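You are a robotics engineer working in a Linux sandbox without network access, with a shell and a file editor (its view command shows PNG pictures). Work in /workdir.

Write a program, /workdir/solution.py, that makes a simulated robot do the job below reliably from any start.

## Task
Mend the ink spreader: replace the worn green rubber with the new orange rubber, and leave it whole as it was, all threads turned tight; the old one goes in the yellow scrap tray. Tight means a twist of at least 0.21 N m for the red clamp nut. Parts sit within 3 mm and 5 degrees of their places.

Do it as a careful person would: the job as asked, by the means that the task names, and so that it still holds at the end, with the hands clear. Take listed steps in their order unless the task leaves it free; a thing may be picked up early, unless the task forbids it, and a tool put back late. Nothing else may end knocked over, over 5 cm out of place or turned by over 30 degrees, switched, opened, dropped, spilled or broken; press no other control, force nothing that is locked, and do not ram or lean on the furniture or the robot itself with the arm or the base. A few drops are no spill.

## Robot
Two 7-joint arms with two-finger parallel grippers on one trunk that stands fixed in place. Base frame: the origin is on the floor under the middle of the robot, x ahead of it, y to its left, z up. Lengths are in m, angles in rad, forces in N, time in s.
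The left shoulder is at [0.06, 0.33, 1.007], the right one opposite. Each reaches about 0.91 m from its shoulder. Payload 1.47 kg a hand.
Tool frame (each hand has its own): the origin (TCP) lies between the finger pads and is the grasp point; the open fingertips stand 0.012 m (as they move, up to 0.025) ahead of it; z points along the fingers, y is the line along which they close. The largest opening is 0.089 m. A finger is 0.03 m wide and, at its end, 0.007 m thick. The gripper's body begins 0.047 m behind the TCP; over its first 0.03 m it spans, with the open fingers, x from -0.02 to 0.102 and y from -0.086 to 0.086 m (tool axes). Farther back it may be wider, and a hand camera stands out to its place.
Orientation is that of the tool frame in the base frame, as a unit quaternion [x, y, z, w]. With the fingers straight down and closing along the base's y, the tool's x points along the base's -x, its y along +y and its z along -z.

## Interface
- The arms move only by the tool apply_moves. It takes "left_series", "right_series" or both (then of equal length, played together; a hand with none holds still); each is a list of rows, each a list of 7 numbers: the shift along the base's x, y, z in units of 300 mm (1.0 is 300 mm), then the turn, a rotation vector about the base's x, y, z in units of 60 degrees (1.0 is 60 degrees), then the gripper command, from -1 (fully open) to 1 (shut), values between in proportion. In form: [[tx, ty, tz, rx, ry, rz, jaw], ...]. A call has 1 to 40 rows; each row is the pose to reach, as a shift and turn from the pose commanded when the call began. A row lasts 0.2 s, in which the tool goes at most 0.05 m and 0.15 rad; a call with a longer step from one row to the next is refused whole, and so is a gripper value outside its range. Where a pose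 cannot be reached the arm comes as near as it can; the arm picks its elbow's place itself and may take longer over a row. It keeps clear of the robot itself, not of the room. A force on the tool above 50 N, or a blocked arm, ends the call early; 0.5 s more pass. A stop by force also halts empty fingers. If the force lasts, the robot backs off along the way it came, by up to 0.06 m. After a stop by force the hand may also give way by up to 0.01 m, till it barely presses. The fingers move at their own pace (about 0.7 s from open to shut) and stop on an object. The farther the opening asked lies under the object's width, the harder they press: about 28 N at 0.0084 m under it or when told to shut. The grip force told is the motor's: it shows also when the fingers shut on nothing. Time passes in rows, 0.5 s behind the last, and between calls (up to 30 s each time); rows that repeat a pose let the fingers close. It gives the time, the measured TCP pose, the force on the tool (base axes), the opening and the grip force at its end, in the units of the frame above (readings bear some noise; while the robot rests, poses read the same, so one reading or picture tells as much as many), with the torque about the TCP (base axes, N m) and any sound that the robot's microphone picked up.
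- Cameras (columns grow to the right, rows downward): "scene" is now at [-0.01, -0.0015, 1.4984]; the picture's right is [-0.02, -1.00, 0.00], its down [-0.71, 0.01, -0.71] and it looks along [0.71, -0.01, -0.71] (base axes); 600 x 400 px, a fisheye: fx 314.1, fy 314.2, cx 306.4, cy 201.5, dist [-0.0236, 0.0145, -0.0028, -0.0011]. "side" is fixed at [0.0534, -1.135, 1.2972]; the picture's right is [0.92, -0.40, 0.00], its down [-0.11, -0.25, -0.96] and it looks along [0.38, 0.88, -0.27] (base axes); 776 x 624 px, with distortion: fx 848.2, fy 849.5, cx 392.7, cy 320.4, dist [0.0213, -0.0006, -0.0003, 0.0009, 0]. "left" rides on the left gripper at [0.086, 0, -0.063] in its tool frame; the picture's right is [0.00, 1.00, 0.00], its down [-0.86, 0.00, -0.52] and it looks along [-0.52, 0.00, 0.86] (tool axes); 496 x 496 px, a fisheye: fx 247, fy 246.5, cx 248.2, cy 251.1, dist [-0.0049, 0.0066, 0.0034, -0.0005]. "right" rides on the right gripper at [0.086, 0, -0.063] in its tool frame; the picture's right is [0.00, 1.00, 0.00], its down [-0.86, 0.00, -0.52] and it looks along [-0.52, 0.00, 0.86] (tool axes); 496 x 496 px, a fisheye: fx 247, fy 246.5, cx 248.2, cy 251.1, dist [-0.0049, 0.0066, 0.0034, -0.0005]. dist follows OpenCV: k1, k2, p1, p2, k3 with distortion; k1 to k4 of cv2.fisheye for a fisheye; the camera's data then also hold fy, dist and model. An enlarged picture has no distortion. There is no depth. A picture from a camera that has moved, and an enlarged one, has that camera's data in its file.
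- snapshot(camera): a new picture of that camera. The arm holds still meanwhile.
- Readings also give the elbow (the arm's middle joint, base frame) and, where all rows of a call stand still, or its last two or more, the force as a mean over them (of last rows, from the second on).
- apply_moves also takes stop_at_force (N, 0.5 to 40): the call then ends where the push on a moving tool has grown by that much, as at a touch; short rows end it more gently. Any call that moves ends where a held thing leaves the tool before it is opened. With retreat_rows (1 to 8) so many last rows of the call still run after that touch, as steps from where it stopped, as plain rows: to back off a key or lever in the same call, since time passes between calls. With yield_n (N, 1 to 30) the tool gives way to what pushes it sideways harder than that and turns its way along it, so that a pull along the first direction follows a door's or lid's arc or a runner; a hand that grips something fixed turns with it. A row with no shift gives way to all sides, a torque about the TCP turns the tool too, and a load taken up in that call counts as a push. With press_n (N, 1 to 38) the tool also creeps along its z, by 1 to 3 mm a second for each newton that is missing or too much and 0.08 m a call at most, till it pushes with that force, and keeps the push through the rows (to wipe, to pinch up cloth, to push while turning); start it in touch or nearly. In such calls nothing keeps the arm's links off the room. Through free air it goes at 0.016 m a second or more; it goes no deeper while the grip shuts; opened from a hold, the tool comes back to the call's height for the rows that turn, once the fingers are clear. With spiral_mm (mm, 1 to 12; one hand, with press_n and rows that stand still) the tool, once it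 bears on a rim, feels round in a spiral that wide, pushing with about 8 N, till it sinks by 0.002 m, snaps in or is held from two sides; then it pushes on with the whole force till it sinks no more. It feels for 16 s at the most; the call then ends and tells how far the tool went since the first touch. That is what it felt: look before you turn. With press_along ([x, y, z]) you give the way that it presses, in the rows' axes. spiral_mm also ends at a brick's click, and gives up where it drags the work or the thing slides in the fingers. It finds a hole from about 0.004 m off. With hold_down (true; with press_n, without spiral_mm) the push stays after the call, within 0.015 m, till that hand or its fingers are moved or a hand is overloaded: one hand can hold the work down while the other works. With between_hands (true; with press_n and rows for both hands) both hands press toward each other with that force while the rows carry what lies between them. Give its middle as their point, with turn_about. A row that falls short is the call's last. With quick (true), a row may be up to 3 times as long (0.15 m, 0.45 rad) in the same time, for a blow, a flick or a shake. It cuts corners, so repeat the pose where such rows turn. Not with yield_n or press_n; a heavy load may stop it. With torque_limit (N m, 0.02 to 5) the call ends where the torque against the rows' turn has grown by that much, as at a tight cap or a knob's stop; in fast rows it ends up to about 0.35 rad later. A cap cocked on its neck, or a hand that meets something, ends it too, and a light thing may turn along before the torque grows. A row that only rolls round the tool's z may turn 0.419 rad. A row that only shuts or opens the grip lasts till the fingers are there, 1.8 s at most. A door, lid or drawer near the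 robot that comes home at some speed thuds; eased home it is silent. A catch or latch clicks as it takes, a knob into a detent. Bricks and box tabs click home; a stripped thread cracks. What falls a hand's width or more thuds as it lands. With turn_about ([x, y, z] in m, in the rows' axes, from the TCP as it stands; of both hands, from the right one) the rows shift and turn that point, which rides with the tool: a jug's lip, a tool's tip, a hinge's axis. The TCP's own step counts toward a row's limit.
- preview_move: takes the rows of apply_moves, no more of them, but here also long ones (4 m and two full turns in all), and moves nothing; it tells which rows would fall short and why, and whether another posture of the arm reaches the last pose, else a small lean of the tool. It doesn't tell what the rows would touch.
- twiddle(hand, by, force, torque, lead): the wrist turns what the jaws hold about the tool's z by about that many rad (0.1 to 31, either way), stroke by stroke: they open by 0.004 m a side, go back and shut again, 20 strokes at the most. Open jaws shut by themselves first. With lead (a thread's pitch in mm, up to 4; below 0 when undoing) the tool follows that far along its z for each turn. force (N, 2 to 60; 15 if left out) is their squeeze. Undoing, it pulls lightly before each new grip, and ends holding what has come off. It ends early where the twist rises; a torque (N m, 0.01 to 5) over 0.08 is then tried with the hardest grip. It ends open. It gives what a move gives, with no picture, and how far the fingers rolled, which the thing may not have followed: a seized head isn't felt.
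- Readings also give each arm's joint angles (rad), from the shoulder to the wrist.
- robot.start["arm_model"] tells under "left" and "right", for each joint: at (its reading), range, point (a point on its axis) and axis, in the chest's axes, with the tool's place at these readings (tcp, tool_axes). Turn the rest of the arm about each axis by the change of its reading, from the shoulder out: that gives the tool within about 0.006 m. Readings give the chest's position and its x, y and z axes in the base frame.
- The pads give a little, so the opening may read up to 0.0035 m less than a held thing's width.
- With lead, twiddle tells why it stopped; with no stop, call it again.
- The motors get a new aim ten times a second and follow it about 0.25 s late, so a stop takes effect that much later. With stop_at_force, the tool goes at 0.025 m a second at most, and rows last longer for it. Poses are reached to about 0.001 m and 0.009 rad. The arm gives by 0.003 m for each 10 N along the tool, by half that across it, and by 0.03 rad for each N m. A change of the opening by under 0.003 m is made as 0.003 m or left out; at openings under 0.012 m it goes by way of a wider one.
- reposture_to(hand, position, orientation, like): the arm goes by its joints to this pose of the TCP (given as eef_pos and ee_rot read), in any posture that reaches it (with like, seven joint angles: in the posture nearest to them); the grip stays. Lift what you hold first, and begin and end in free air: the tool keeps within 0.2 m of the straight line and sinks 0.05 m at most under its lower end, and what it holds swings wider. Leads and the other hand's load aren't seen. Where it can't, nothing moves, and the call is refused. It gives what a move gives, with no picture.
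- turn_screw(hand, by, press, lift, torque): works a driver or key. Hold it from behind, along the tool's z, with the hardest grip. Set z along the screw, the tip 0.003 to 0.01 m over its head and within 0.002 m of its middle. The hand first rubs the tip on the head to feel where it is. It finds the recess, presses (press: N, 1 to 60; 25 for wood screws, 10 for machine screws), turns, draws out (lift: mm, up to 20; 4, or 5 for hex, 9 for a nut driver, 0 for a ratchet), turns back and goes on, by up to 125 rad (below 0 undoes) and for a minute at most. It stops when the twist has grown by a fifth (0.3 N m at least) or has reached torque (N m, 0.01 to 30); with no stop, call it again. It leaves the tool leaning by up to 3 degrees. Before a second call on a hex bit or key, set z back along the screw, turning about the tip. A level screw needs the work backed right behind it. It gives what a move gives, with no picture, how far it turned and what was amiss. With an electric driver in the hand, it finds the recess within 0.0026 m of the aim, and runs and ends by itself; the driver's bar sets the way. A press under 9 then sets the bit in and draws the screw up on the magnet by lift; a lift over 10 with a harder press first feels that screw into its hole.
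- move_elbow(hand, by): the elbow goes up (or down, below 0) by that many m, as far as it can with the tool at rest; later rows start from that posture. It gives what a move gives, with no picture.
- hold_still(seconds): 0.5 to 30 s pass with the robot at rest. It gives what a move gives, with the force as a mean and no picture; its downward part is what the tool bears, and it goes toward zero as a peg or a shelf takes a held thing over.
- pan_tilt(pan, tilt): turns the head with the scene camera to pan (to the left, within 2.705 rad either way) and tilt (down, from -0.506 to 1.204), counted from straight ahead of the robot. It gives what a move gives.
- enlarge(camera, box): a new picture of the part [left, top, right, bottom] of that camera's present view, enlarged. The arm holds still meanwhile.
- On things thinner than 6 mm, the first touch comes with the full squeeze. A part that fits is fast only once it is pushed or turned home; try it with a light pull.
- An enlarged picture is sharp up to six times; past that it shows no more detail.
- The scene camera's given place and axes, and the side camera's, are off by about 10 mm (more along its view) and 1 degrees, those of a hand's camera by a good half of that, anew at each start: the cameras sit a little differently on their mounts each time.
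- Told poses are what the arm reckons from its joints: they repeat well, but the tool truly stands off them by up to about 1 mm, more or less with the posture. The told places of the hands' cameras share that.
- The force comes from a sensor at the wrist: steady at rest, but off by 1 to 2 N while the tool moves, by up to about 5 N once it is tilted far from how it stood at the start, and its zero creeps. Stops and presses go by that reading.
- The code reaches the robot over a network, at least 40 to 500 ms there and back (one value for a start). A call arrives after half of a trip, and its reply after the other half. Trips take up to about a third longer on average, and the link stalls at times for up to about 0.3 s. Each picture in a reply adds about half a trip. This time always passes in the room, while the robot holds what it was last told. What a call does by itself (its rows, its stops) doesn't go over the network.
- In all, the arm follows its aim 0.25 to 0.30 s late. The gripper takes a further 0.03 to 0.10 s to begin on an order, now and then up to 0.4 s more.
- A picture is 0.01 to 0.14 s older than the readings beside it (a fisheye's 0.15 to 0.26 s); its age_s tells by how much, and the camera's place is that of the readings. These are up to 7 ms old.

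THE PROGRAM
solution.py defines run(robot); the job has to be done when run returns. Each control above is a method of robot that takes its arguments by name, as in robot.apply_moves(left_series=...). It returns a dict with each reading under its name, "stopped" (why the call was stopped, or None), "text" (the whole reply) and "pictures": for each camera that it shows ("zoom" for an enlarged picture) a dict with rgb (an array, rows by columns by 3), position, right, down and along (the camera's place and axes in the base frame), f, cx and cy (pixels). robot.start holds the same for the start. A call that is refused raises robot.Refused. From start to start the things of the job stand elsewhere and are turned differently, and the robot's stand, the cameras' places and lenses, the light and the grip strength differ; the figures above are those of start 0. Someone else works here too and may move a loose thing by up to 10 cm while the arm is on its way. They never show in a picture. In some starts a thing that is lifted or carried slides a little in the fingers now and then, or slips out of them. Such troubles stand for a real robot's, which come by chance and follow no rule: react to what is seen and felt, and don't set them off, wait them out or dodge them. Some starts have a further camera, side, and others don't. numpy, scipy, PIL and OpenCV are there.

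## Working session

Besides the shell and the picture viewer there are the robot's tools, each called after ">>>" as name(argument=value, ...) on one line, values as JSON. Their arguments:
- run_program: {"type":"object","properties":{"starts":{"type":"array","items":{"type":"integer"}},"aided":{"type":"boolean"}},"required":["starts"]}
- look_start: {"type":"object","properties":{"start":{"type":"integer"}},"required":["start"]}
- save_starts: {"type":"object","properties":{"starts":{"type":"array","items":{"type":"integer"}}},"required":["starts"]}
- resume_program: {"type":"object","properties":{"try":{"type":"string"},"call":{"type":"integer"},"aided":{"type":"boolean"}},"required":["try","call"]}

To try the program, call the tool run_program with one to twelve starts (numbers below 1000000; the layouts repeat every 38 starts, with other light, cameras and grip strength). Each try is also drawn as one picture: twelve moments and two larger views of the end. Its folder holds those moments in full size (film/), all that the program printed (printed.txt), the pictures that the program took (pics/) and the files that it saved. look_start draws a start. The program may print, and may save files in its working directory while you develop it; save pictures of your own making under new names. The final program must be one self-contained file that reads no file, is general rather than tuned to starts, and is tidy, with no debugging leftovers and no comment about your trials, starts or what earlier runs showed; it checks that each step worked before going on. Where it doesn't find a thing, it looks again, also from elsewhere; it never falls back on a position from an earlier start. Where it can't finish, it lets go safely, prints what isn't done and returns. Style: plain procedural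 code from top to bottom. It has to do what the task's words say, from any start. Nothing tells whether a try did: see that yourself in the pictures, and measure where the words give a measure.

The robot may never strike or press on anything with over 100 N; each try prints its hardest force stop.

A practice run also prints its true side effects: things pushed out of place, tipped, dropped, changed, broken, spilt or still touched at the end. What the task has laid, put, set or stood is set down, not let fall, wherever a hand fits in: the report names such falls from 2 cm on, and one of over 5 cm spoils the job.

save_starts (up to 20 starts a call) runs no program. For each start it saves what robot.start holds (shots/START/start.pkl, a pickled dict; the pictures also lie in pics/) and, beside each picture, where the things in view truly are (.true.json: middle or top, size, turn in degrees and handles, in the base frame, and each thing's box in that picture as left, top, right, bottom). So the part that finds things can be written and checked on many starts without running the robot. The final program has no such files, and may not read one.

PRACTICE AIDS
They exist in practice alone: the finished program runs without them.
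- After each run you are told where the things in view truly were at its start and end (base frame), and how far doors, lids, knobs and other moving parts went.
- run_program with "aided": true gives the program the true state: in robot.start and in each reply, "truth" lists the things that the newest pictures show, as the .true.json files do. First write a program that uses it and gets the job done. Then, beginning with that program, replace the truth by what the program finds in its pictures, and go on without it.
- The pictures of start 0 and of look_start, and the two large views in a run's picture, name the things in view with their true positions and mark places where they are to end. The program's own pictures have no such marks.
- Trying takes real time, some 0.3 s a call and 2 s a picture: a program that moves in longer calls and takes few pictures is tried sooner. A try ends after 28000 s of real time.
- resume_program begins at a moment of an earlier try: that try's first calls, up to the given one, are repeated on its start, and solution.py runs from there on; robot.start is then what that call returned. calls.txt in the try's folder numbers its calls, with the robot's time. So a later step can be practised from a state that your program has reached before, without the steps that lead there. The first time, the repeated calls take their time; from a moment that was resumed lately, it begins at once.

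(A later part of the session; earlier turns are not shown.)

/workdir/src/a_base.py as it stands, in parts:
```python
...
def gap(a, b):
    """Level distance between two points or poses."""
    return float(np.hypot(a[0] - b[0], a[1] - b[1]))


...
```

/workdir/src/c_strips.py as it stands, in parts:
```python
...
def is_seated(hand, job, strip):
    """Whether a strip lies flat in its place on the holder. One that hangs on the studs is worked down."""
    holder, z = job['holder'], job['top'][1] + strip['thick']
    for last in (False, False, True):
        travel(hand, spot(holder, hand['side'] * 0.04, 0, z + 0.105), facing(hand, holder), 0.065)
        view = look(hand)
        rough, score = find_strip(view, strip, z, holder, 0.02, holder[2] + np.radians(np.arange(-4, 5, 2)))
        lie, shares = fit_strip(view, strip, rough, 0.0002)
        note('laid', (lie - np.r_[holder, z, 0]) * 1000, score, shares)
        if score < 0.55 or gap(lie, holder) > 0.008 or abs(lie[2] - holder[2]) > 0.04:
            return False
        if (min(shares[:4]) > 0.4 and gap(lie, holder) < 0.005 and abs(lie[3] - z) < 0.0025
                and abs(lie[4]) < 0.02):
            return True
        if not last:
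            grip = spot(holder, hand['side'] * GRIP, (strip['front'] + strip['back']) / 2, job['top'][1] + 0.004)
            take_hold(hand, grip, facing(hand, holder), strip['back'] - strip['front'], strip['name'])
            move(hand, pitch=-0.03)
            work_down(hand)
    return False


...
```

```bash
cd /workdir; python3 - <<'E'
p='src/c_strips.py'; s=open(p).read()
s=s.replace("""(min(shares[:4]) > 0.4 and gap(lie, holder) < 0.005 and abs(lie[3] - z) < 0.0025
                and abs(lie[4]) < 0.02)""","""(shares[[0, 2, 3]].min() > 0.4 and gap(lie, holder) < 0.005 and abs(lie[3] - z) < 0.0025
                and abs(lie[4]) < 0.02)""")
open(p,'w').write(s)
E
./build.py dev; grep -h '## laid' runs/01[489]*/log.txt | cut -c1-150
```

```text
unused: []
1380 solution.py
## laid [ 0.6617  0.012   2.64    0.0135 -0.7168]
## laid [ 0.051  -0.2547  0.8665 -0.1645 -7.3554]
## laid [-0.1369  0.703   3.4098  0.0277  1.3307]
## laid [  5.2427  -5.3192  -0.4328  14.1833 -73.0443]
## laid [-0.6531 -0.0077  3.6963  0.1413  0.504 ] 0.8456 [1.     1.     1.     1.     0.7083 0.5   ]
## laid [ 0.1506  1.4671 -0.5261 -0.8736 -5.5864] 0.8230 [0.7639 0.5    0.7778 1.     0.1667 0.4583]
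## laid [ 0.4158  1.6872  5.6801 -0.055  -5.3284] 0.8246 [0.875  0.3056 1.     1.     0.4167 0.5   ]
## laid [-0.8871  0.3231  3.1091 -0.0005 -0.0238] 0.8221 [0.9167 0.5    1.     1.     0.5417 0.75  ]
## laid [-0.7981  0.9476  3.633   0.2584  2.9972] 0.8207 [0.9167 0.4028 1.     1.     0.5    0.7083]
## laid [-0.7261  2.8032 -0.1564  0.0576  0.8814] 0.8150 [0.875  0.375  1.     1.     0.5417 0.6667]
## laid [-1.643   2.915   2.2723  0.0323 -0.185 ] 0.8221 [0.9722 0.7639 1.     1.     0.6667 0.5833]
## laid [ 1.2853  0.2916  0.6508 -0.1892 -0.2782] 0.8257 [1.     0.9722 1.     1.     0.8333 0.5417]
## laid [ 0.3581  1.1255 -1.8749 -0.4291 -1.4481] 0.8510 [0.875  0.0972 0.75   0.9722 0.5833 0.5417]
## laid [ 0.285   2.0333 -5.2113 -0.5135 -9.9246] 0.8408 [0.9167 0.1389 0.9444 1.     0.5417 0.6667]
## laid [-0.4022  2.1161 -6.6025 -0.603  -0.7706] 0.8487 [0.9861 0.9861 0.3889 1.     0.5833 0.5   ]
## laid [-0.3526  2.1176 -7.129  -0.0274 -1.1189] 0.8464 [1.     0.9028 0.3056 1.     0.7083 0.75  ]
## laid [ 0.5793  3.5591 -9.0872 -0.6407 -0.5341] 0.8404 [0.9722 0.5833 0.9167 1.     0.75   0.5417]
## laid [-0.1024 -1.2629 -0.6868  0.0962  0.3793] 0.8494 [1.     0.9861 0.8611 0.3333 0.4583 0.25  ]
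## laid [-0.0215 -1.3235 -0.1676 -0.4803 -2.8605] 0.8569 [1.     0.9583 0.75   1.     0.6667 0.4167]
## laid [-0.3208  0.5728  1.4451 -0.0223 -7.1752] 0.8403 [1.     0.5833 1.     1.     0.7083 0.5833]
## laid [-0.9367  0.4935  2.7261  0.2322  0.2633] 0.8344 [1.     0.9861 0.8333 1.     0.7917 0.5417]
## laid [-0.3767  0.5762  0.6658  0.1914  0.6977] 0.8614 [0.8611 0.125  1.     1.     0.4167 0.75  ]
## laid [-1.1925  2.2053  6.0645 -0.5459 -0.1814] 0.8504 [0.5556 0.3472 0.1944 1.     0.375  0.5417]
## laid [-1.071   2.3967 -1.5752 -1.078  -1.8524] 0.8511 [0.375  0.3194 0.9722 1.     0.5    0.5   ]
## laid [-1.6557  2.2598  6.9996 -0.055   0.0495] 0.8513 [0.6111 0.0972 0.1667 1.     0.125  0.5417]
## laid [-2.0161  3.0606  6.1339 -0.0793 -0.2789] 0.8460 [0.5972 0.125  1.     1.     0.3333 0.75  ]
## laid [-2.5903  3.6818  6.4322 -0.3249 -0.4913] 0.8573 [0.5417 0.1528 1.     1.     0.4583 0.5417]
## laid [-2.2928  3.1611  8.6089 -0.3499 -2.0111] 0.8486 [0.5972 0.0972 0.9167 1.     0.25   0.7083]
## laid [-1.9033  4.3852  0.9777 -0.6238 -3.3608] 0.8617 [0.4444 0.5417 1.     1.     0.5833 0.4583]
## laid [-3.0029  4.6432  7.8471 -0.6248 -0.6911] 0.8618 [0.7083 0.2778 1.     1.     0.3333 0.4583]
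## laid [-2.4858  5.2131 -0.7122 -0.8555 -1.267 ] 0.8555 [0.5417 0.4583 1.     1.     0.4583 0.4583]
## laid [-3.5139  4.9275 13.3089  0.044   0.13  ] 0.8511 [0.9028 0.3333 1.     1.     0.4167 0.75  ]
## laid [-3.9586  6.1926  4.8104 -1.002  -0.3694] 0.8523 [0.6667 0.4583 1.     1.     0.5833 0.5417]
## laid [-0.6594  3.7501 10.5548  0.9033 -0.2823] 0.8433 [0.7222 0.7778 0.2222 1.     0.2917 0.4583]
## laid [-4.2025  5.0307  5.4828  0.0204  2.0813] 0.8584 [0.7222 0.2083 0.3333 1.     0.4167 0.7083]
## laid [-4.2217  6.6216  4.1729 -0.9929 -0.4789] 0.8529 [0.6944 0.4583 1.     1.     0.5833 0.4167]
## laid [-0.2505 -0.3904 -0.056   0.1161 -0.2908] 0.8234 [0.9861 0.9722 1.     1.     0.5    0.6667]
## laid [ 0.1402 -0.34   -3.0243  0.0106  0.1427] 0.8197 [1.     0.3472 0.9722 1.     0.75   0.7083]
## laid [ 0.4723 -0.7297  2.7491 -0.5152  0.0308] 0.8170 [0.9861 0.2361 1.     1.     0.8333 0.7083]
## laid [ 0.3521  1.2018  2.4125 -0.3298  0.1966] 0.8116 [1.     0.3194 0.9722 1.     0.5833 0.625 ]
## laid [ 0.5958  0.7442  5.857  -0.4136 -0.0119] 0.8162 [1.     0.2083 1.     1.     0.7917 0.75  ]
## laid [-0.6483  0.4612 -0.7336 -0.3079 -1.2215] 0.8171 [1.     0.7639 1.     1.     0.8333 0.7917]
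## laid [-0.1421  0.147  -4.9786  0.2035 -0.4582] 0.8545 [1.     1.     1.     1.     0.6667 0.5   ]
## laid [-0.2798 -0.2366  0.1815 -0.334  -5.9829] 0.8320 [0.9583 0.1806 1.     1.     0.7083 0.875 ]
## laid [-1.4519 -0.9372 -5.8089 -0.4818 -1.4797] 0.8294 [1.     0.875  1.     1.     0.8333 0.5417]
## laid [-0.0252 -1.4647 -1.3541  0.5009  0.0793] 0.8481 [1.     1.     1.     1.     0.5417 0.5   ]
## laid [-0.405  -0.049  -1.3841  0.5588  0.1053] 0.8214 [1.     0.3472 1.     1.     0.75   0.8333]
## laid [ 0.2693  0.376   8.3619 -0.0588 -5.7676] 0.8223 [1.     0.3056 0.75   1.     0.8333 0.875 ]
## laid [-0.5331  0.0329  2.4954  0.8088 -0.0069] 0.8408 [1.     0.9583 1.     1.     0.6667 0.5417]
## laid [-0.6461  0.2494 -3.1268  0.326   0.5534] 0.8508 [1.     1.     1.     1.     0.7917 0.75  ]
## laid [ 0.2839 -1.3016  0.1595 -0.0037  0.1441] 0.8498 [1.     0.8611 1.     1.     0.7917 0.9167]
```

>>> run_program(starts=[784,797,789,767,773,792,764,779,761,763,770,780], aided=true)

```text
start 784: the program ran to its end; ended at 889 s after 541 calls; force stops 0; side effects: none; picture: runs/020_start784/film.png
truly, at the start (base frame, m): spreader holder middle [0.726, 0.09, 0.868], turned -97.0 degrees; new orange rubber middle [0.643, 0.372, 0.87], turned -93.0 degrees; clamp bar middle [0.69, 0.095, 0.871], turned -97.0 degrees; red clamp nut middle [0.698, 0.166, 0.881], turned -97.0 degrees; red clamp nut middle [0.681, 0.023, 0.881], turned -97.0 degrees; worn green rubber middle [0.681, 0.096, 0.862], turned -97.0 degrees; scrap top [0.631, -0.186, 0.854], turned -88.0 degrees; yellow scrap tray middle [0.631, -0.186, 0.862], turned -88.0 degrees; rubber stock board middle [0.643, 0.372, 0.858], turned -93.0 degrees
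truly, at the end (base frame, m): spreader holder middle [0.727, 0.089, 0.868], turned -97.0 degrees; new orange rubber middle [0.681, 0.095, 0.862], turned -97.0 degrees; clamp bar middle [0.69, 0.094, 0.871], turned -97.0 degrees; red clamp nut middle [0.699, 0.165, 0.881], turned 109.0 degrees; red clamp nut middle [0.682, 0.022, 0.881], turned -119.0 degrees; worn green rubber middle [0.631, -0.187, 0.858], turned -88.0 degrees; scrap top [0.631, -0.186, 0.854], turned -88.0 degrees; first near wing screw middle [0.488, -0.546, 0.875], turned to 0.0 degrees (shut 0.0, open 180.0); first near register stop middle [0.492, -0.546, 0.843], slid to 0.0 (shut -0.04, open 0.04); rubber stock board middle [0.643, 0.372, 0.858], turned -93.0 degrees; yellow scrap tray middle [0.631, -0.186, 0.862], turned -88.0 degrees; front panel of the first station middle [0.727, -0.532, 0.85], its own corners [[0.688, -0.375, 0.85], [0.684, -0.675, 0.85], [0.79, -0.699, 0.85], [0.802, -0.381, 0.85]], 100% lying open
truly, parts that move: first near wing screw turns from 0 (shut) to 180 (open) degrees: 0 at the start, 0 to 0 on the way, 0 at the end; first near register stop slides from -40 (shut) to 40 (open) mm: 0 at the start, 0 to 0 on the way, 0 at the end
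The left nut resists with 0.38 N m.
The right nut resists with 0.39 N m.
The left nut resists with 0.33 N m.
The spreader is mended.

start 797: the program ran to its end; ended at 905 s after 510 calls; force stops 0; side effects: none; picture: runs/020_start797/film.png
truly, at the start (base frame, m): spreader holder middle [0.572, -0.008, 0.868], turned -119.0 degrees; new orange rubber middle [0.535, 0.29, 0.87], turned -97.0 degrees; clamp bar middle [0.54, 0.01, 0.871], turned -119.0 degrees; red clamp nut middle [0.574, 0.073, 0.881], turned -119.0 degrees; red clamp nut middle [0.505, -0.053, 0.881], turned -119.0 degrees; worn green rubber middle [0.532, 0.014, 0.862], turned -119.0 degrees; scrap top [0.57, -0.286, 0.854], turned -89.0 degrees; yellow scrap tray middle [0.57, -0.286, 0.862], turned -89.0 degrees; rubber stock board middle [0.535, 0.29, 0.858], turned -97.0 degrees
truly, at the end (base frame, m): spreader holder middle [0.567, -0.008, 0.868], turned -116.0 degrees; new orange rubber middle [0.526, 0.013, 0.862], turned -116.0 degrees; clamp bar middle [0.534, 0.008, 0.871], turned -116.0 degrees; red clamp nut middle [0.566, 0.073, 0.881], turned 67.0 degrees; red clamp nut middle [0.502, -0.056, 0.881], turned 158.0 degrees; worn green rubber middle [0.57, -0.289, 0.858], turned -90.0 degrees; scrap top [0.57, -0.286, 0.854], turned -89.0 degrees; rubber stock board middle [0.535, 0.29, 0.858], turned -97.0 degrees; yellow scrap tray middle [0.57, -0.286, 0.862], turned -89.0 degrees; first near wing screw middle [0.388, -0.646, 0.875], turned to 0.0 degrees (shut 0.0, open 180.0); first near register stop middle [0.392, -0.646, 0.843], slid to 0.0 (shut -0.04, open 0.04); front panel of the first station middle [0.627, -0.632, 0.85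], its own corners [[0.588, -0.475, 0.85], [0.584, -0.775, 0.85], [0.69, -0.799, 0.85], [0.702, -0.481, 0.85]], 100% lying open; small squeegee middle [0.737, 0.62, 0.884], turned -90.0 degrees
truly, parts that move: first near wing screw turns from 0 (shut) to 180 (open) degrees: 0 at the start, 0 to 0 on the way, 0 at the end; first near register stop slides from -40 (shut) to 40 (open) mm: 0 at the start, 0 to 0 on the way, 0 at the end
The left nut resists with 0.34 N m.
The right nut resists with 0.46 N m.
The left nut resists with 0.38 N m.
The spreader is mended.

start 789: the program ran to its end; ended at 854 s after 528 calls; force stops 0; side effects: none; picture: runs/020_start789/film.png
truly, at the start (base frame, m): spreader holder middle [0.459, 0.06, 0.868], turned -86.0 degrees; new orange rubber middle [0.516, 0.332, 0.87], turned -90.0 degrees; clamp bar middle [0.423, 0.057, 0.871], turned -86.0 degrees; red clamp nut middle [0.418, 0.129, 0.881], turned -86.0 degrees; red clamp nut middle [0.428, -0.015, 0.881], turned -86.0 degrees; worn green rubber middle [0.414, 0.056, 0.862], turned -86.0 degrees; scrap top [0.487, -0.24, 0.854], turned -98.0 degrees; yellow scrap tray middle [0.487, -0.24, 0.862], turned -98.0 degrees; rubber stock board middle [0.516, 0.332, 0.858], turned -90.0 degrees
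truly, at the end (base frame, m): spreader holder middle [0.457, 0.059, 0.868], turned -86.0 degrees; new orange rubber middle [0.411, 0.056, 0.862], turned -86.0 degrees; clamp bar middle [0.42, 0.057, 0.871], turned -86.0 degrees; red clamp nut middle [0.416, 0.128, 0.881], turned 137.0 degrees; red clamp nut middle [0.425, -0.015, 0.881], turned -115.0 degrees; worn green rubber middle [0.487, -0.243, 0.858], turned -98.0 degrees; scrap top [0.488, -0.24, 0.854], turned -98.0 degrees; rubber stock board middle [0.517, 0.332, 0.858], turned -91.0 degrees; yellow scrap tray middle [0.488, -0.24, 0.862], turned -98.0 degrees; first near wing screw middle [0.338, -0.596, 0.875], turned to 0.0 degrees (shut 0.0, open 180.0); first near register stop middle [0.343, -0.596, 0.843], slid to 0.0 (shut -0.04, open 0.04); front panel of the first station middle [0.577, -0.582, 0.85], its own corners [[0.538, -0.424, 0.85], [0.534, -0.725, 0.85], [0.64, -0.749, 0.85], [0.652, -0.43, 0.85]], 100% lying open; middle panel of the first station middle [0.74, -0.597, 0.85], its own corners [[0.7, -0.441, 0.85], [0.697, -0.74, 0.85], [0.801, -0.76, 0.85], [0.814, -0.45, 0.85]], 100% lying open; small squeegee middle [0.687, 0.67, 0.884], turned -90.0 degrees
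truly, parts that move: first near wing screw turns from 0 (shut) to 180 (open) degrees: 0 at the start, 0 to 0 on the way, 0 at the end; first near register stop slides from -40 (shut) to 40 (open) mm: 0 at the start, 0 to 0 on the way, 0 at the end
The left nut resists with 0.37 N m.
The right nut resists with 0.31 N m.
The left nut resists with 0.40 N m.
The spreader is mended.

start 767: the program ran to its end; ended at 896 s after 511 calls; force stops 0; side effects: none; picture: runs/020_start767/film.png
truly, at the start (base frame, m): spreader holder middle [0.632, -0.099, 0.868], turned -62.0 degrees; new orange rubber middle [0.565, 0.192, 0.87], turned -78.0 degrees; clamp bar middle [0.6, -0.116, 0.871], turned -62.0 degrees; red clamp nut middle [0.566, -0.053, 0.881], turned -62.0 degrees; red clamp nut middle [0.634, -0.18, 0.881], turned -62.0 degrees; worn green rubber middle [0.592, -0.12, 0.862], turned -62.0 degrees; scrap top [0.54, -0.395, 0.854], turned -92.0 degrees; yellow scrap tray middle [0.54, -0.395, 0.862], turned -92.0 degrees; rubber stock board middle [0.565, 0.192, 0.858], turned -78.0 degrees
truly, at the end (base frame, m): spreader holder middle [0.629, -0.1, 0.868], turned -62.0 degrees; new orange rubber middle [0.59, -0.121, 0.862], turned -62.0 degrees; clamp bar middle [0.597, -0.117, 0.871], turned -62.0 degrees; red clamp nut middle [0.563, -0.054, 0.881], turned -168.0 degrees; red clamp nut middle [0.631, -0.181, 0.881], turned -66.0 degrees; worn green rubber middle [0.538, -0.392, 0.858], turned -93.0 degrees; scrap top [0.54, -0.395, 0.854], turned -92.0 degrees; yellow scrap tray middle [0.54, -0.395, 0.862], turned -92.0 degrees; rubber stock board middle [0.565, 0.192, 0.858], turned -78.0 degrees; small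 squeegee middle [0.737, 0.52, 0.884], turned -90.0 degrees; first near wing screw middle [0.388, -0.746, 0.875], turned to 0.0 degrees (shut 0.0, open 180.0); first near register stop middle [0.392, -0.746, 0.843], slid to 0.0 (shut -0.04, open 0.04); front panel of the first station middle [0.627, -0.732, 0.85], its own corners [[0.588, -0.575, 0.85], [0.584, -0.875, 0.85], [0.69, -0.899, 0.85], [0.702, -0.581, 0.85]], 100% lying open
truly, parts that move: first near wing screw turns from 0 (shut) to 180 (open) degrees: 0 at the start, 0 to 0 on the way, 0 at the end; first near register stop slides from -40 (shut) to 40 (open) mm: 0 at the start, 0 to 0 on the way, 0 at the end
The left nut resists with 0.39 N m.
The right nut resists with 0.38 N m.
The left nut resists with 0.43 N m.
The spreader is mended.

start 773: the program ran to its end; ended at 772 s after 545 calls; force stops 0; side effects: none; picture: runs/020_start773/film.png
truly, at the start (base frame, m): spreader holder middle [0.513, 0.055, 0.868], turned -90.0 degrees; new orange rubber middle [0.543, 0.325, 0.87], turned -92.0 degrees; clamp bar middle [0.477, 0.055, 0.871], turned -90.0 degrees; red clamp nut middle [0.477, 0.127, 0.881], turned -90.0 degrees; red clamp nut middle [0.477, -0.017, 0.881], turned -90.0 degrees; worn green rubber middle [0.468, 0.055, 0.862], turned -90.0 degrees; scrap top [0.544, -0.245, 0.854], turned -97.0 degrees; yellow scrap tray middle [0.544, -0.245, 0.862], turned -97.0 degrees; rubber stock board middle [0.543, 0.325, 0.858], turned -92.0 degrees
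truly, at the end (base frame, m): spreader holder middle [0.512, 0.054, 0.868], turned -91.0 degrees; new orange rubber middle [0.467, 0.055, 0.862], turned -91.0 degrees; clamp bar middle [0.475, 0.055, 0.871], turned -91.0 degrees; red clamp nut middle [0.477, 0.127, 0.881], turned 127.0 degrees; red clamp nut middle [0.474, -0.017, 0.881], turned -115.0 degrees; worn green rubber middle [0.542, -0.246, 0.858], turned -97.0 degrees; scrap top [0.544, -0.245, 0.854], turned -97.0 degrees; rubber stock board middle [0.543, 0.325, 0.858], turned -92.0 degrees; yellow scrap tray middle [0.544, -0.245, 0.862], turned -97.0 degrees; first near wing screw middle [0.388, -0.596, 0.875], turned to 0.0 degrees (shut 0.0, open 180.0); first near register stop middle [0.392, -0.596, 0.843], slid to 0.0 (shut -0.04, open 0.04); front panel of the first station middle [0.627, -0.582, 0.85], its own corners [[0.588, -0.425, 0.85], [0.584, -0.725, 0.85], [0.69, -0.749, 0.85], [0.702, -0.431, 0.85]], 100% lying open
truly, parts that move: first near wing screw turns from 0 (shut) to 180 (open) degrees: 0 at the start, 0 to 0 on the way, 0 at the end; first near register stop slides from -40 (shut) to 40 (open) mm: 0 at the start, 0 to 0 on the way, 0 at the end
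The left nut resists with 0.36 N m.
The right nut resists with 0.36 N m.
The left nut resists with 0.39 N m.
The spreader is mended.

start 792: the program ran to its end; ended at 862 s after 570 calls; force stops 0; side effects: none; picture: runs/020_start792/film.png
truly, at the start (base frame, m): spreader holder middle [0.628, -0.08, 0.868], turned -92.0 degrees; new orange rubber middle [0.669, 0.218, 0.87], turned -88.0 degrees; clamp bar middle [0.592, -0.079, 0.871], turned -92.0 degrees; red clamp nut middle [0.595, -0.007, 0.881], turned -92.0 degrees; red clamp nut middle [0.589, -0.151, 0.881], turned -92.0 degrees; worn green rubber middle [0.583, -0.078, 0.862], turned -92.0 degrees; scrap top [0.652, -0.35, 0.854], turned -90.0 degrees; rubber stock board middle [0.669, 0.218, 0.858], turned -88.0 degrees
truly, at the end (base frame, m): spreader holder middle [0.628, -0.083, 0.868], turned -93.0 degrees; new orange rubber middle [0.583, -0.081, 0.862], turned -93.0 degrees; clamp bar middle [0.592, -0.08, 0.871], turned -93.0 degrees; red clamp nut middle [0.595, -0.009, 0.881], turned 112.0 degrees; red clamp nut middle [0.588, -0.153, 0.881], turned -113.0 degrees; worn green rubber middle [0.653, -0.353, 0.858], turned -89.0 degrees; scrap top [0.653, -0.351, 0.854], turned -90.0 degrees; yellow scrap tray middle [0.653, -0.351, 0.862], turned -90.0 degrees; rubber stock board middle [0.668, 0.218, 0.858], turned -87.0 degrees; first near wing screw middle [0.488, -0.696, 0.875], turned to 0.0 degrees (shut 0.0, open 180.0); first near register stop middle [0.492, -0.696, 0.843], slid to 0.0 (shut -0.04, open 0.04)
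truly, parts that move: first near wing screw turns from 0 (shut) to 180 (open) degrees: 0 at the start, 0 to 0 on the way, 0 at the end; first near register stop slides from -40 (shut) to 40 (open) mm: 0 at the start, 0 to 0 on the way, 0 at the end
Trouble: a stud is not to be seen.
The left nut resists with 0.35 N m.
The right nut resists with 0.36 N m.
The left nut resists with 0.34 N m.
The spreader is mended.

start 764: the program ran to its end; ended at 770 s after 505 calls; force stops 0; side effects: none; picture: runs/020_start764/film.png
truly, at the start (base frame, m): spreader holder middle [0.588, -0.109, 0.868], turned -100.0 degrees; new orange rubber middle [0.562, 0.191, 0.87], turned -94.0 degrees; clamp bar middle [0.552, -0.102, 0.871], turned -100.0 degrees; red clamp nut middle [0.564, -0.031, 0.881], turned -100.0 degrees; red clamp nut middle [0.54, -0.173, 0.881], turned -100.0 degrees; worn green rubber middle [0.543, -0.101, 0.862], turned -100.0 degrees; scrap top [0.547, -0.393, 0.854], turned -94.0 degrees; rubber stock board middle [0.562, 0.191, 0.858], turned -94.0 degrees; yellow scrap tray middle [0.547, -0.393, 0.862], turned -94.0 degrees
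truly, at the end (base frame, m): spreader holder middle [0.582, -0.11, 0.868], turned -104.0 degrees; new orange rubber middle [0.539, -0.099, 0.862], turned -104.0 degrees; clamp bar middle [0.547, -0.101, 0.871], turned -104.0 degrees; red clamp nut middle [0.565, -0.032, 0.881], turned 119.0 degrees; red clamp nut middle [0.529, -0.171, 0.881], turned -157.0 degrees; worn green rubber middle [0.546, -0.396, 0.858], turned -93.0 degrees; scrap top [0.548, -0.393, 0.854], turned -94.0 degrees; yellow scrap tray middle [0.548, -0.393, 0.862], turned -94.0 degrees; rubber stock board middle [0.562, 0.191, 0.858], turned -94.0 degrees; small squeegee middle [0.737, 0.52, 0.884], turned -90.0 degrees; first near wing screw middle [0.388, -0.746, 0.875], turned to 0.0 degrees (shut 0.0, open 180.0); first near register stop middle [0.392, -0.746, 0.843], slid to 0.0 (shut -0.04, open 0.04); front panel of the first station middle [0.627, -0.732, 0.85], its own corners [[0.588, -0.575, 0.85], [0.584, -0.875, 0.85], [0.69, -0.899, 0.85], [0.702, -0.581, 0.85]], 100% lying open
truly, parts that move: first near wing screw turns from 0 (shut) to 180 (open) degrees: 0 at the start, 0 to 0 on the way, 0 at the end; first near register stop slides from -40 (shut) to 40 (open) mm: 0 at the start, 0 to 0 on the way, 0 at the end
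The left nut resists with 0.36 N m.
The right nut resists with 0.33 N m.
The left nut resists with 0.34 N m.
The spreader is mended.

start 779: the program ran to its end; ended at 876 s after 563 calls; force stops 0; side effects: none; picture: runs/020_start779/film.png
truly, at the start (base frame, m): spreader holder middle [0.613, 0.046, 0.868], turned -72.0 degrees; new orange rubber middle [0.622, 0.34, 0.87], turned -82.0 degrees; clamp bar middle [0.579, 0.035, 0.871], turned -72.0 degrees; red clamp nut middle [0.556, 0.103, 0.881], turned -72.0 degrees; red clamp nut middle [0.602, -0.034, 0.881], turned -72.0 degrees; worn green rubber middle [0.57, 0.032, 0.862], turned -72.0 degrees; scrap top [0.609, -0.237, 0.854], turned -91.0 degrees; rubber stock board middle [0.622, 0.34, 0.858], turned -82.0 degrees; yellow scrap tray middle [0.609, -0.237, 0.862], turned -91.0 degrees
truly, at the end (base frame, m): spreader holder middle [0.61, 0.043, 0.868], turned -74.0 degrees; new orange rubber middle [0.567, 0.031, 0.862], turned -74.0 degrees; clamp bar middle [0.575, 0.033, 0.871], turned -74.0 degrees; red clamp nut middle [0.555, 0.101, 0.881], turned 161.0 degrees; red clamp nut middle [0.595, -0.037, 0.881], turned -68.0 degrees; worn green rubber middle [0.61, -0.234, 0.858], turned -90.0 degrees; scrap top [0.609, -0.237, 0.854], turned -91.0 degrees; rubber stock board middle [0.622, 0.34, 0.858], turned -82.0 degrees; first near wing screw middle [0.438, -0.596, 0.875], turned to 0.0 degrees (shut 0.0, open 180.0); yellow scrap tray middle [0.609, -0.237, 0.862], turned -91.0 degrees; first near register stop middle [0.442, -0.596, 0.843], slid to 0.0 (shut -0.04, open 0.04); front panel of the first station middle [0.677, -0.582, 0.85], its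 own corners [[0.638, -0.425, 0.85], [0.634, -0.725, 0.85], [0.74, -0.749, 0.85], [0.752, -0.431, 0.85]], 100% lying open
truly, parts that move: first near wing screw turns from 0 (shut) to 180 (open) degrees: 0 at the start, 0 to 0 on the way, 0 at the end; first near register stop slides from -40 (shut) to 40 (open) mm: 0 at the start, 0 to 0 on the way, 0 at the end
The left nut resists with 0.35 N m.
The right nut resists with 0.48 N m.
The left nut resists with 0.38 N m.
The spreader is mended.

start 761: the program ran to its end; ended at 677 s after 378 calls; force stops 0; side effects: none; picture: runs/020_start761/film.png
truly, at the start (base frame, m): spreader holder middle [0.657, 0.029, 0.868], turned -121.0 degrees; new orange rubber middle [0.612, 0.339, 0.87], turned -103.0 degrees; clamp bar middle [0.626, 0.047, 0.871], turned -121.0 degrees; red clamp nut middle [0.662, 0.109, 0.881], turned -121.0 degrees; red clamp nut middle [0.589, -0.015, 0.881], turned -121.0 degrees; worn green rubber middle [0.618, 0.052, 0.862], turned -121.0 degrees; scrap top [0.602, -0.25, 0.854], turned -90.0 degrees; yellow scrap tray middle [0.602, -0.25, 0.862], turned -90.0 degrees; rubber stock board middle [0.612, 0.339, 0.858], turned -103.0 degrees
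truly, at the end (base frame, m): spreader holder middle [0.638, 0.049, 0.868], turned -87.0 degrees; new orange rubber middle [0.612, 0.339, 0.87], turned -103.0 degrees; clamp bar middle [0.601, 0.052, 0.891], turned -87.0 degrees; red clamp nut middle [0.666, 0.132, 0.856], turned 173.0 degrees; red clamp nut middle [0.666, -0.036, 0.856], turned -91.0 degrees; worn green rubber middle [0.593, 0.047, 0.862], turned -87.0 degrees; scrap top [0.602, -0.25, 0.854], turned -90.0 degrees; rubber stock board middle [0.612, 0.339, 0.858], turned -103.0 degrees; yellow scrap tray middle [0.602, -0.25, 0.862], turned -90.0 degrees; first near wing screw middle [0.438, -0.596, 0.875], turned to 0.0 degrees (shut 0.0, open 180.0); first near register stop middle [0.442, -0.596, 0.843], slid to 0.0 (shut -0.04, open 0.04); front panel of the first station middle [0.677, -0.582, 0.85], its own corners [[0.638, -0.425, 0.85], [0.634, -0.725, 0.85], [0.74, -0.749, 0.85], [0.752, -0.431, 0.85]], 100% lying open
truly, parts that move: first near wing screw turns from 0 (shut) to 180 (open) degrees: 0 at the start, 0 to 0 on the way, 0 at the end; first near register stop slides from -40 (shut) to 40 (open) mm: 0 at the start, 0 to 0 on the way, 0 at the end
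Trouble: the right hand cannot get to its place.
Trouble: the right hand cannot get to its place.
Trouble: the clamp bar was not gripped.
Trouble: the clamp bar was not gripped.
Trouble: the clamp bar does not sit in the fingers as it should.
Not done: take the clamp bar off; put the worn rubber in the scrap tray; put the new rubber on; put the clamp bar on; put the left nut on; put the right nut on; tighten the nuts; slide the spreader back; see that the spreader is whole.

start 763: the program ran to its end; ended at 867 s after 538 calls; force stops 0; side effects: none; picture: runs/020_start763/film.png
truly, at the start (base frame, m): spreader holder middle [0.689, 0.04, 0.868], turned -121.0 degrees; new orange rubber middle [0.603, 0.332, 0.87], turned -85.0 degrees; clamp bar middle [0.658, 0.058, 0.871], turned -121.0 degrees; red clamp nut middle [0.695, 0.12, 0.881], turned -121.0 degrees; red clamp nut middle [0.621, -0.004, 0.881], turned -121.0 degrees; worn green rubber middle [0.65, 0.063, 0.862], turned -121.0 degrees; scrap top [0.602, -0.25, 0.854], turned -90.0 degrees; yellow scrap tray middle [0.602, -0.25, 0.862], turned -90.0 degrees; rubber stock board middle [0.603, 0.332, 0.858], turned -85.0 degrees
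truly, at the end (base frame, m): spreader holder middle [0.689, 0.039, 0.868], turned -121.0 degrees; new orange rubber middle [0.65, 0.063, 0.862], turned -121.0 degrees; clamp bar middle [0.657, 0.058, 0.871], turned -121.0 degrees; red clamp nut middle [0.694, 0.12, 0.881], turned 77.0 degrees; red clamp nut middle [0.621, -0.004, 0.881], turned -116.0 degrees; worn green rubber middle [0.602, -0.25, 0.858], turned -90.0 degrees; scrap top [0.602, -0.25, 0.854], turned -90.0 degrees; rubber stock board middle [0.603, 0.332, 0.858], turned -85.0 degrees; yellow scrap tray middle [0.602, -0.25, 0.862], turned -90.0 degrees; first near wing screw middle [0.438, -0.596, 0.875], turned to 0.0 degrees (shut 0.0, open 180.0); first near register stop middle [0.442, -0.596, 0.843], slid to 0.0 (shut -0.04, open 0.04); front panel of the first station middle [0.677, -0.582, 0.85], its own corners [[0.638, -0.425, 0.85], [0.634, -0.725, 0.85], [0.74, -0.749, 0.85], [0.752, -0.431, 0.85]], 100% lying open
truly, parts that move: first near wing screw turns from 0 (shut) to 180 (open) degrees: 0 at the start, 0 to 0 on the way, 0 at the end; first near register stop slides from -40 (shut) to 40 (open) mm: 0 at the start, 0 to 0 on the way, 0 at the end
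The left nut resists with 0.41 N m.
The right nut resists with 0.35 N m.
The left nut resists with 0.37 N m.
The spreader is mended.

start 770: the program ran to its end; ended at 927 s after 602 calls; force stops 0; side effects: none; picture: runs/020_start770/film.png
truly, at the start (base frame, m): spreader holder middle [0.663, 0.036, 0.868], turned -82.0 degrees; new orange rubber middle [0.673, 0.334, 0.87], turned -103.0 degrees; clamp bar middle [0.627, 0.031, 0.871], turned -82.0 degrees; red clamp nut middle [0.617, 0.103, 0.881], turned -82.0 degrees; red clamp nut middle [0.637, -0.04, 0.881], turned -82.0 degrees; worn green rubber middle [0.618, 0.03, 0.862], turned -82.0 degrees; scrap top [0.663, -0.247, 0.854], turned -96.0 degrees
truly, at the end (base frame, m): spreader holder middle [0.663, 0.037, 0.868], turned -82.0 degrees; new orange rubber middle [0.619, 0.031, 0.862], turned -82.0 degrees; clamp bar middle [0.627, 0.031, 0.871], turned -82.0 degrees; red clamp nut middle [0.617, 0.103, 0.881], turned 124.0 degrees; red clamp nut middle [0.638, -0.039, 0.881], turned -92.0 degrees; worn green rubber middle [0.663, -0.249, 0.858], turned -96.0 degrees; scrap top [0.663, -0.247, 0.854], turned -96.0 degrees; first near wing screw middle [0.488, -0.596, 0.875], turned to 0.0 degrees (shut 0.0, open 180.0); rubber stock board middle [0.673, 0.334, 0.858], turned -103.0 degrees; first near register stop middle [0.492, -0.596, 0.843], slid to 0.0 (shut -0.04, open 0.04); yellow scrap tray middle [0.663, -0.247, 0.862], turned -96.0 degrees; front panel of the first station middle [0.727, -0.582, 0.85], its own corners [[0.688, -0.425, 0.85], [0.684, -0.725, 0.85], [0.79, -0.749, 0.85], [0.802, -0.431, 0.85]], 100% lying open
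truly, parts that move: first near wing screw turns from 0 (shut) to 180 (open) degrees: 0 at the start, 0 to 0 on the way, 0 at the end; first near register stop slides from -40 (shut) to 40 (open) mm: 0 at the start, 0 to 0 on the way, 0 at the end
Trouble: the left nut does not go over its stud.
The left nut resists with 0.35 N m.
The right nut resists with 0.33 N m.
The left nut resists with 0.37 N m.
The spreader is mended.

start 780: the program ran to its end; ended at 868 s after 547 calls; force stops 0; side effects: none; picture: runs/020_start780/film.png
truly, at the start (base frame, m): spreader holder middle [0.653, 0.096, 0.868], turned -80.0 degrees; new orange rubber middle [0.59, 0.373, 0.87], turned -100.0 degrees; clamp bar middle [0.617, 0.09, 0.871], turned -80.0 degrees; red clamp nut middle [0.605, 0.161, 0.881], turned -80.0 degrees; red clamp nut middle [0.63, 0.019, 0.881], turned -80.0 degrees; worn green rubber middle [0.609, 0.089, 0.862], turned -80.0 degrees; scrap top [0.603, -0.19, 0.854], turned -84.0 degrees; yellow scrap tray middle [0.603, -0.19, 0.862], turned -84.0 degrees; rubber stock board middle [0.59, 0.373, 0.858], turned -100.0 degrees
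truly, at the end (base frame, m): spreader holder middle [0.652, 0.096, 0.868], turned -81.0 degrees; new orange rubber middle [0.608, 0.088, 0.862], turned -80.0 degrees; clamp bar middle [0.617, 0.09, 0.871], turned -80.0 degrees; red clamp nut middle [0.604, 0.161, 0.881], turned 116.0 degrees; red clamp nut middle [0.628, 0.019, 0.881], turned -103.0 degrees; worn green rubber middle [0.602, -0.189, 0.858], turned -82.0 degrees; scrap top [0.603, -0.19, 0.854], turned -84.0 degrees; rubber stock board middle [0.589, 0.373, 0.858], turned -100.0 degrees; first near wing screw middle [0.438, -0.546, 0.875], turned to 0.0 degrees (shut 0.0, open 180.0); first near register stop middle [0.442, -0.546, 0.843], slid to 0.0 (shut -0.04, open 0.04); yellow scrap tray middle [0.603, -0.19, 0.862], turned -84.0 degrees; front panel of the first station middle [0.677, -0.532, 0.85], its own corners [[0.638, -0.375, 0.85], [0.634, -0.675, 0.85], [0.74, -0.699, 0.85], [0.752, -0.381, 0.85]], 100% lying open
truly, parts that move: first near wing screw turns from 0 (shut) to 180 (open) degrees: 0 at the start, 0 to 0 on the way, 0 at the end; first near register stop slides from -40 (shut) to 40 (open) mm: 0 at the start, 0 to 0 on the way, 0 at the end
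The left nut resists with 0.42 N m.
The right nut resists with 0.35 N m.
The left nut resists with 0.33 N m.
The spreader is mended.
```

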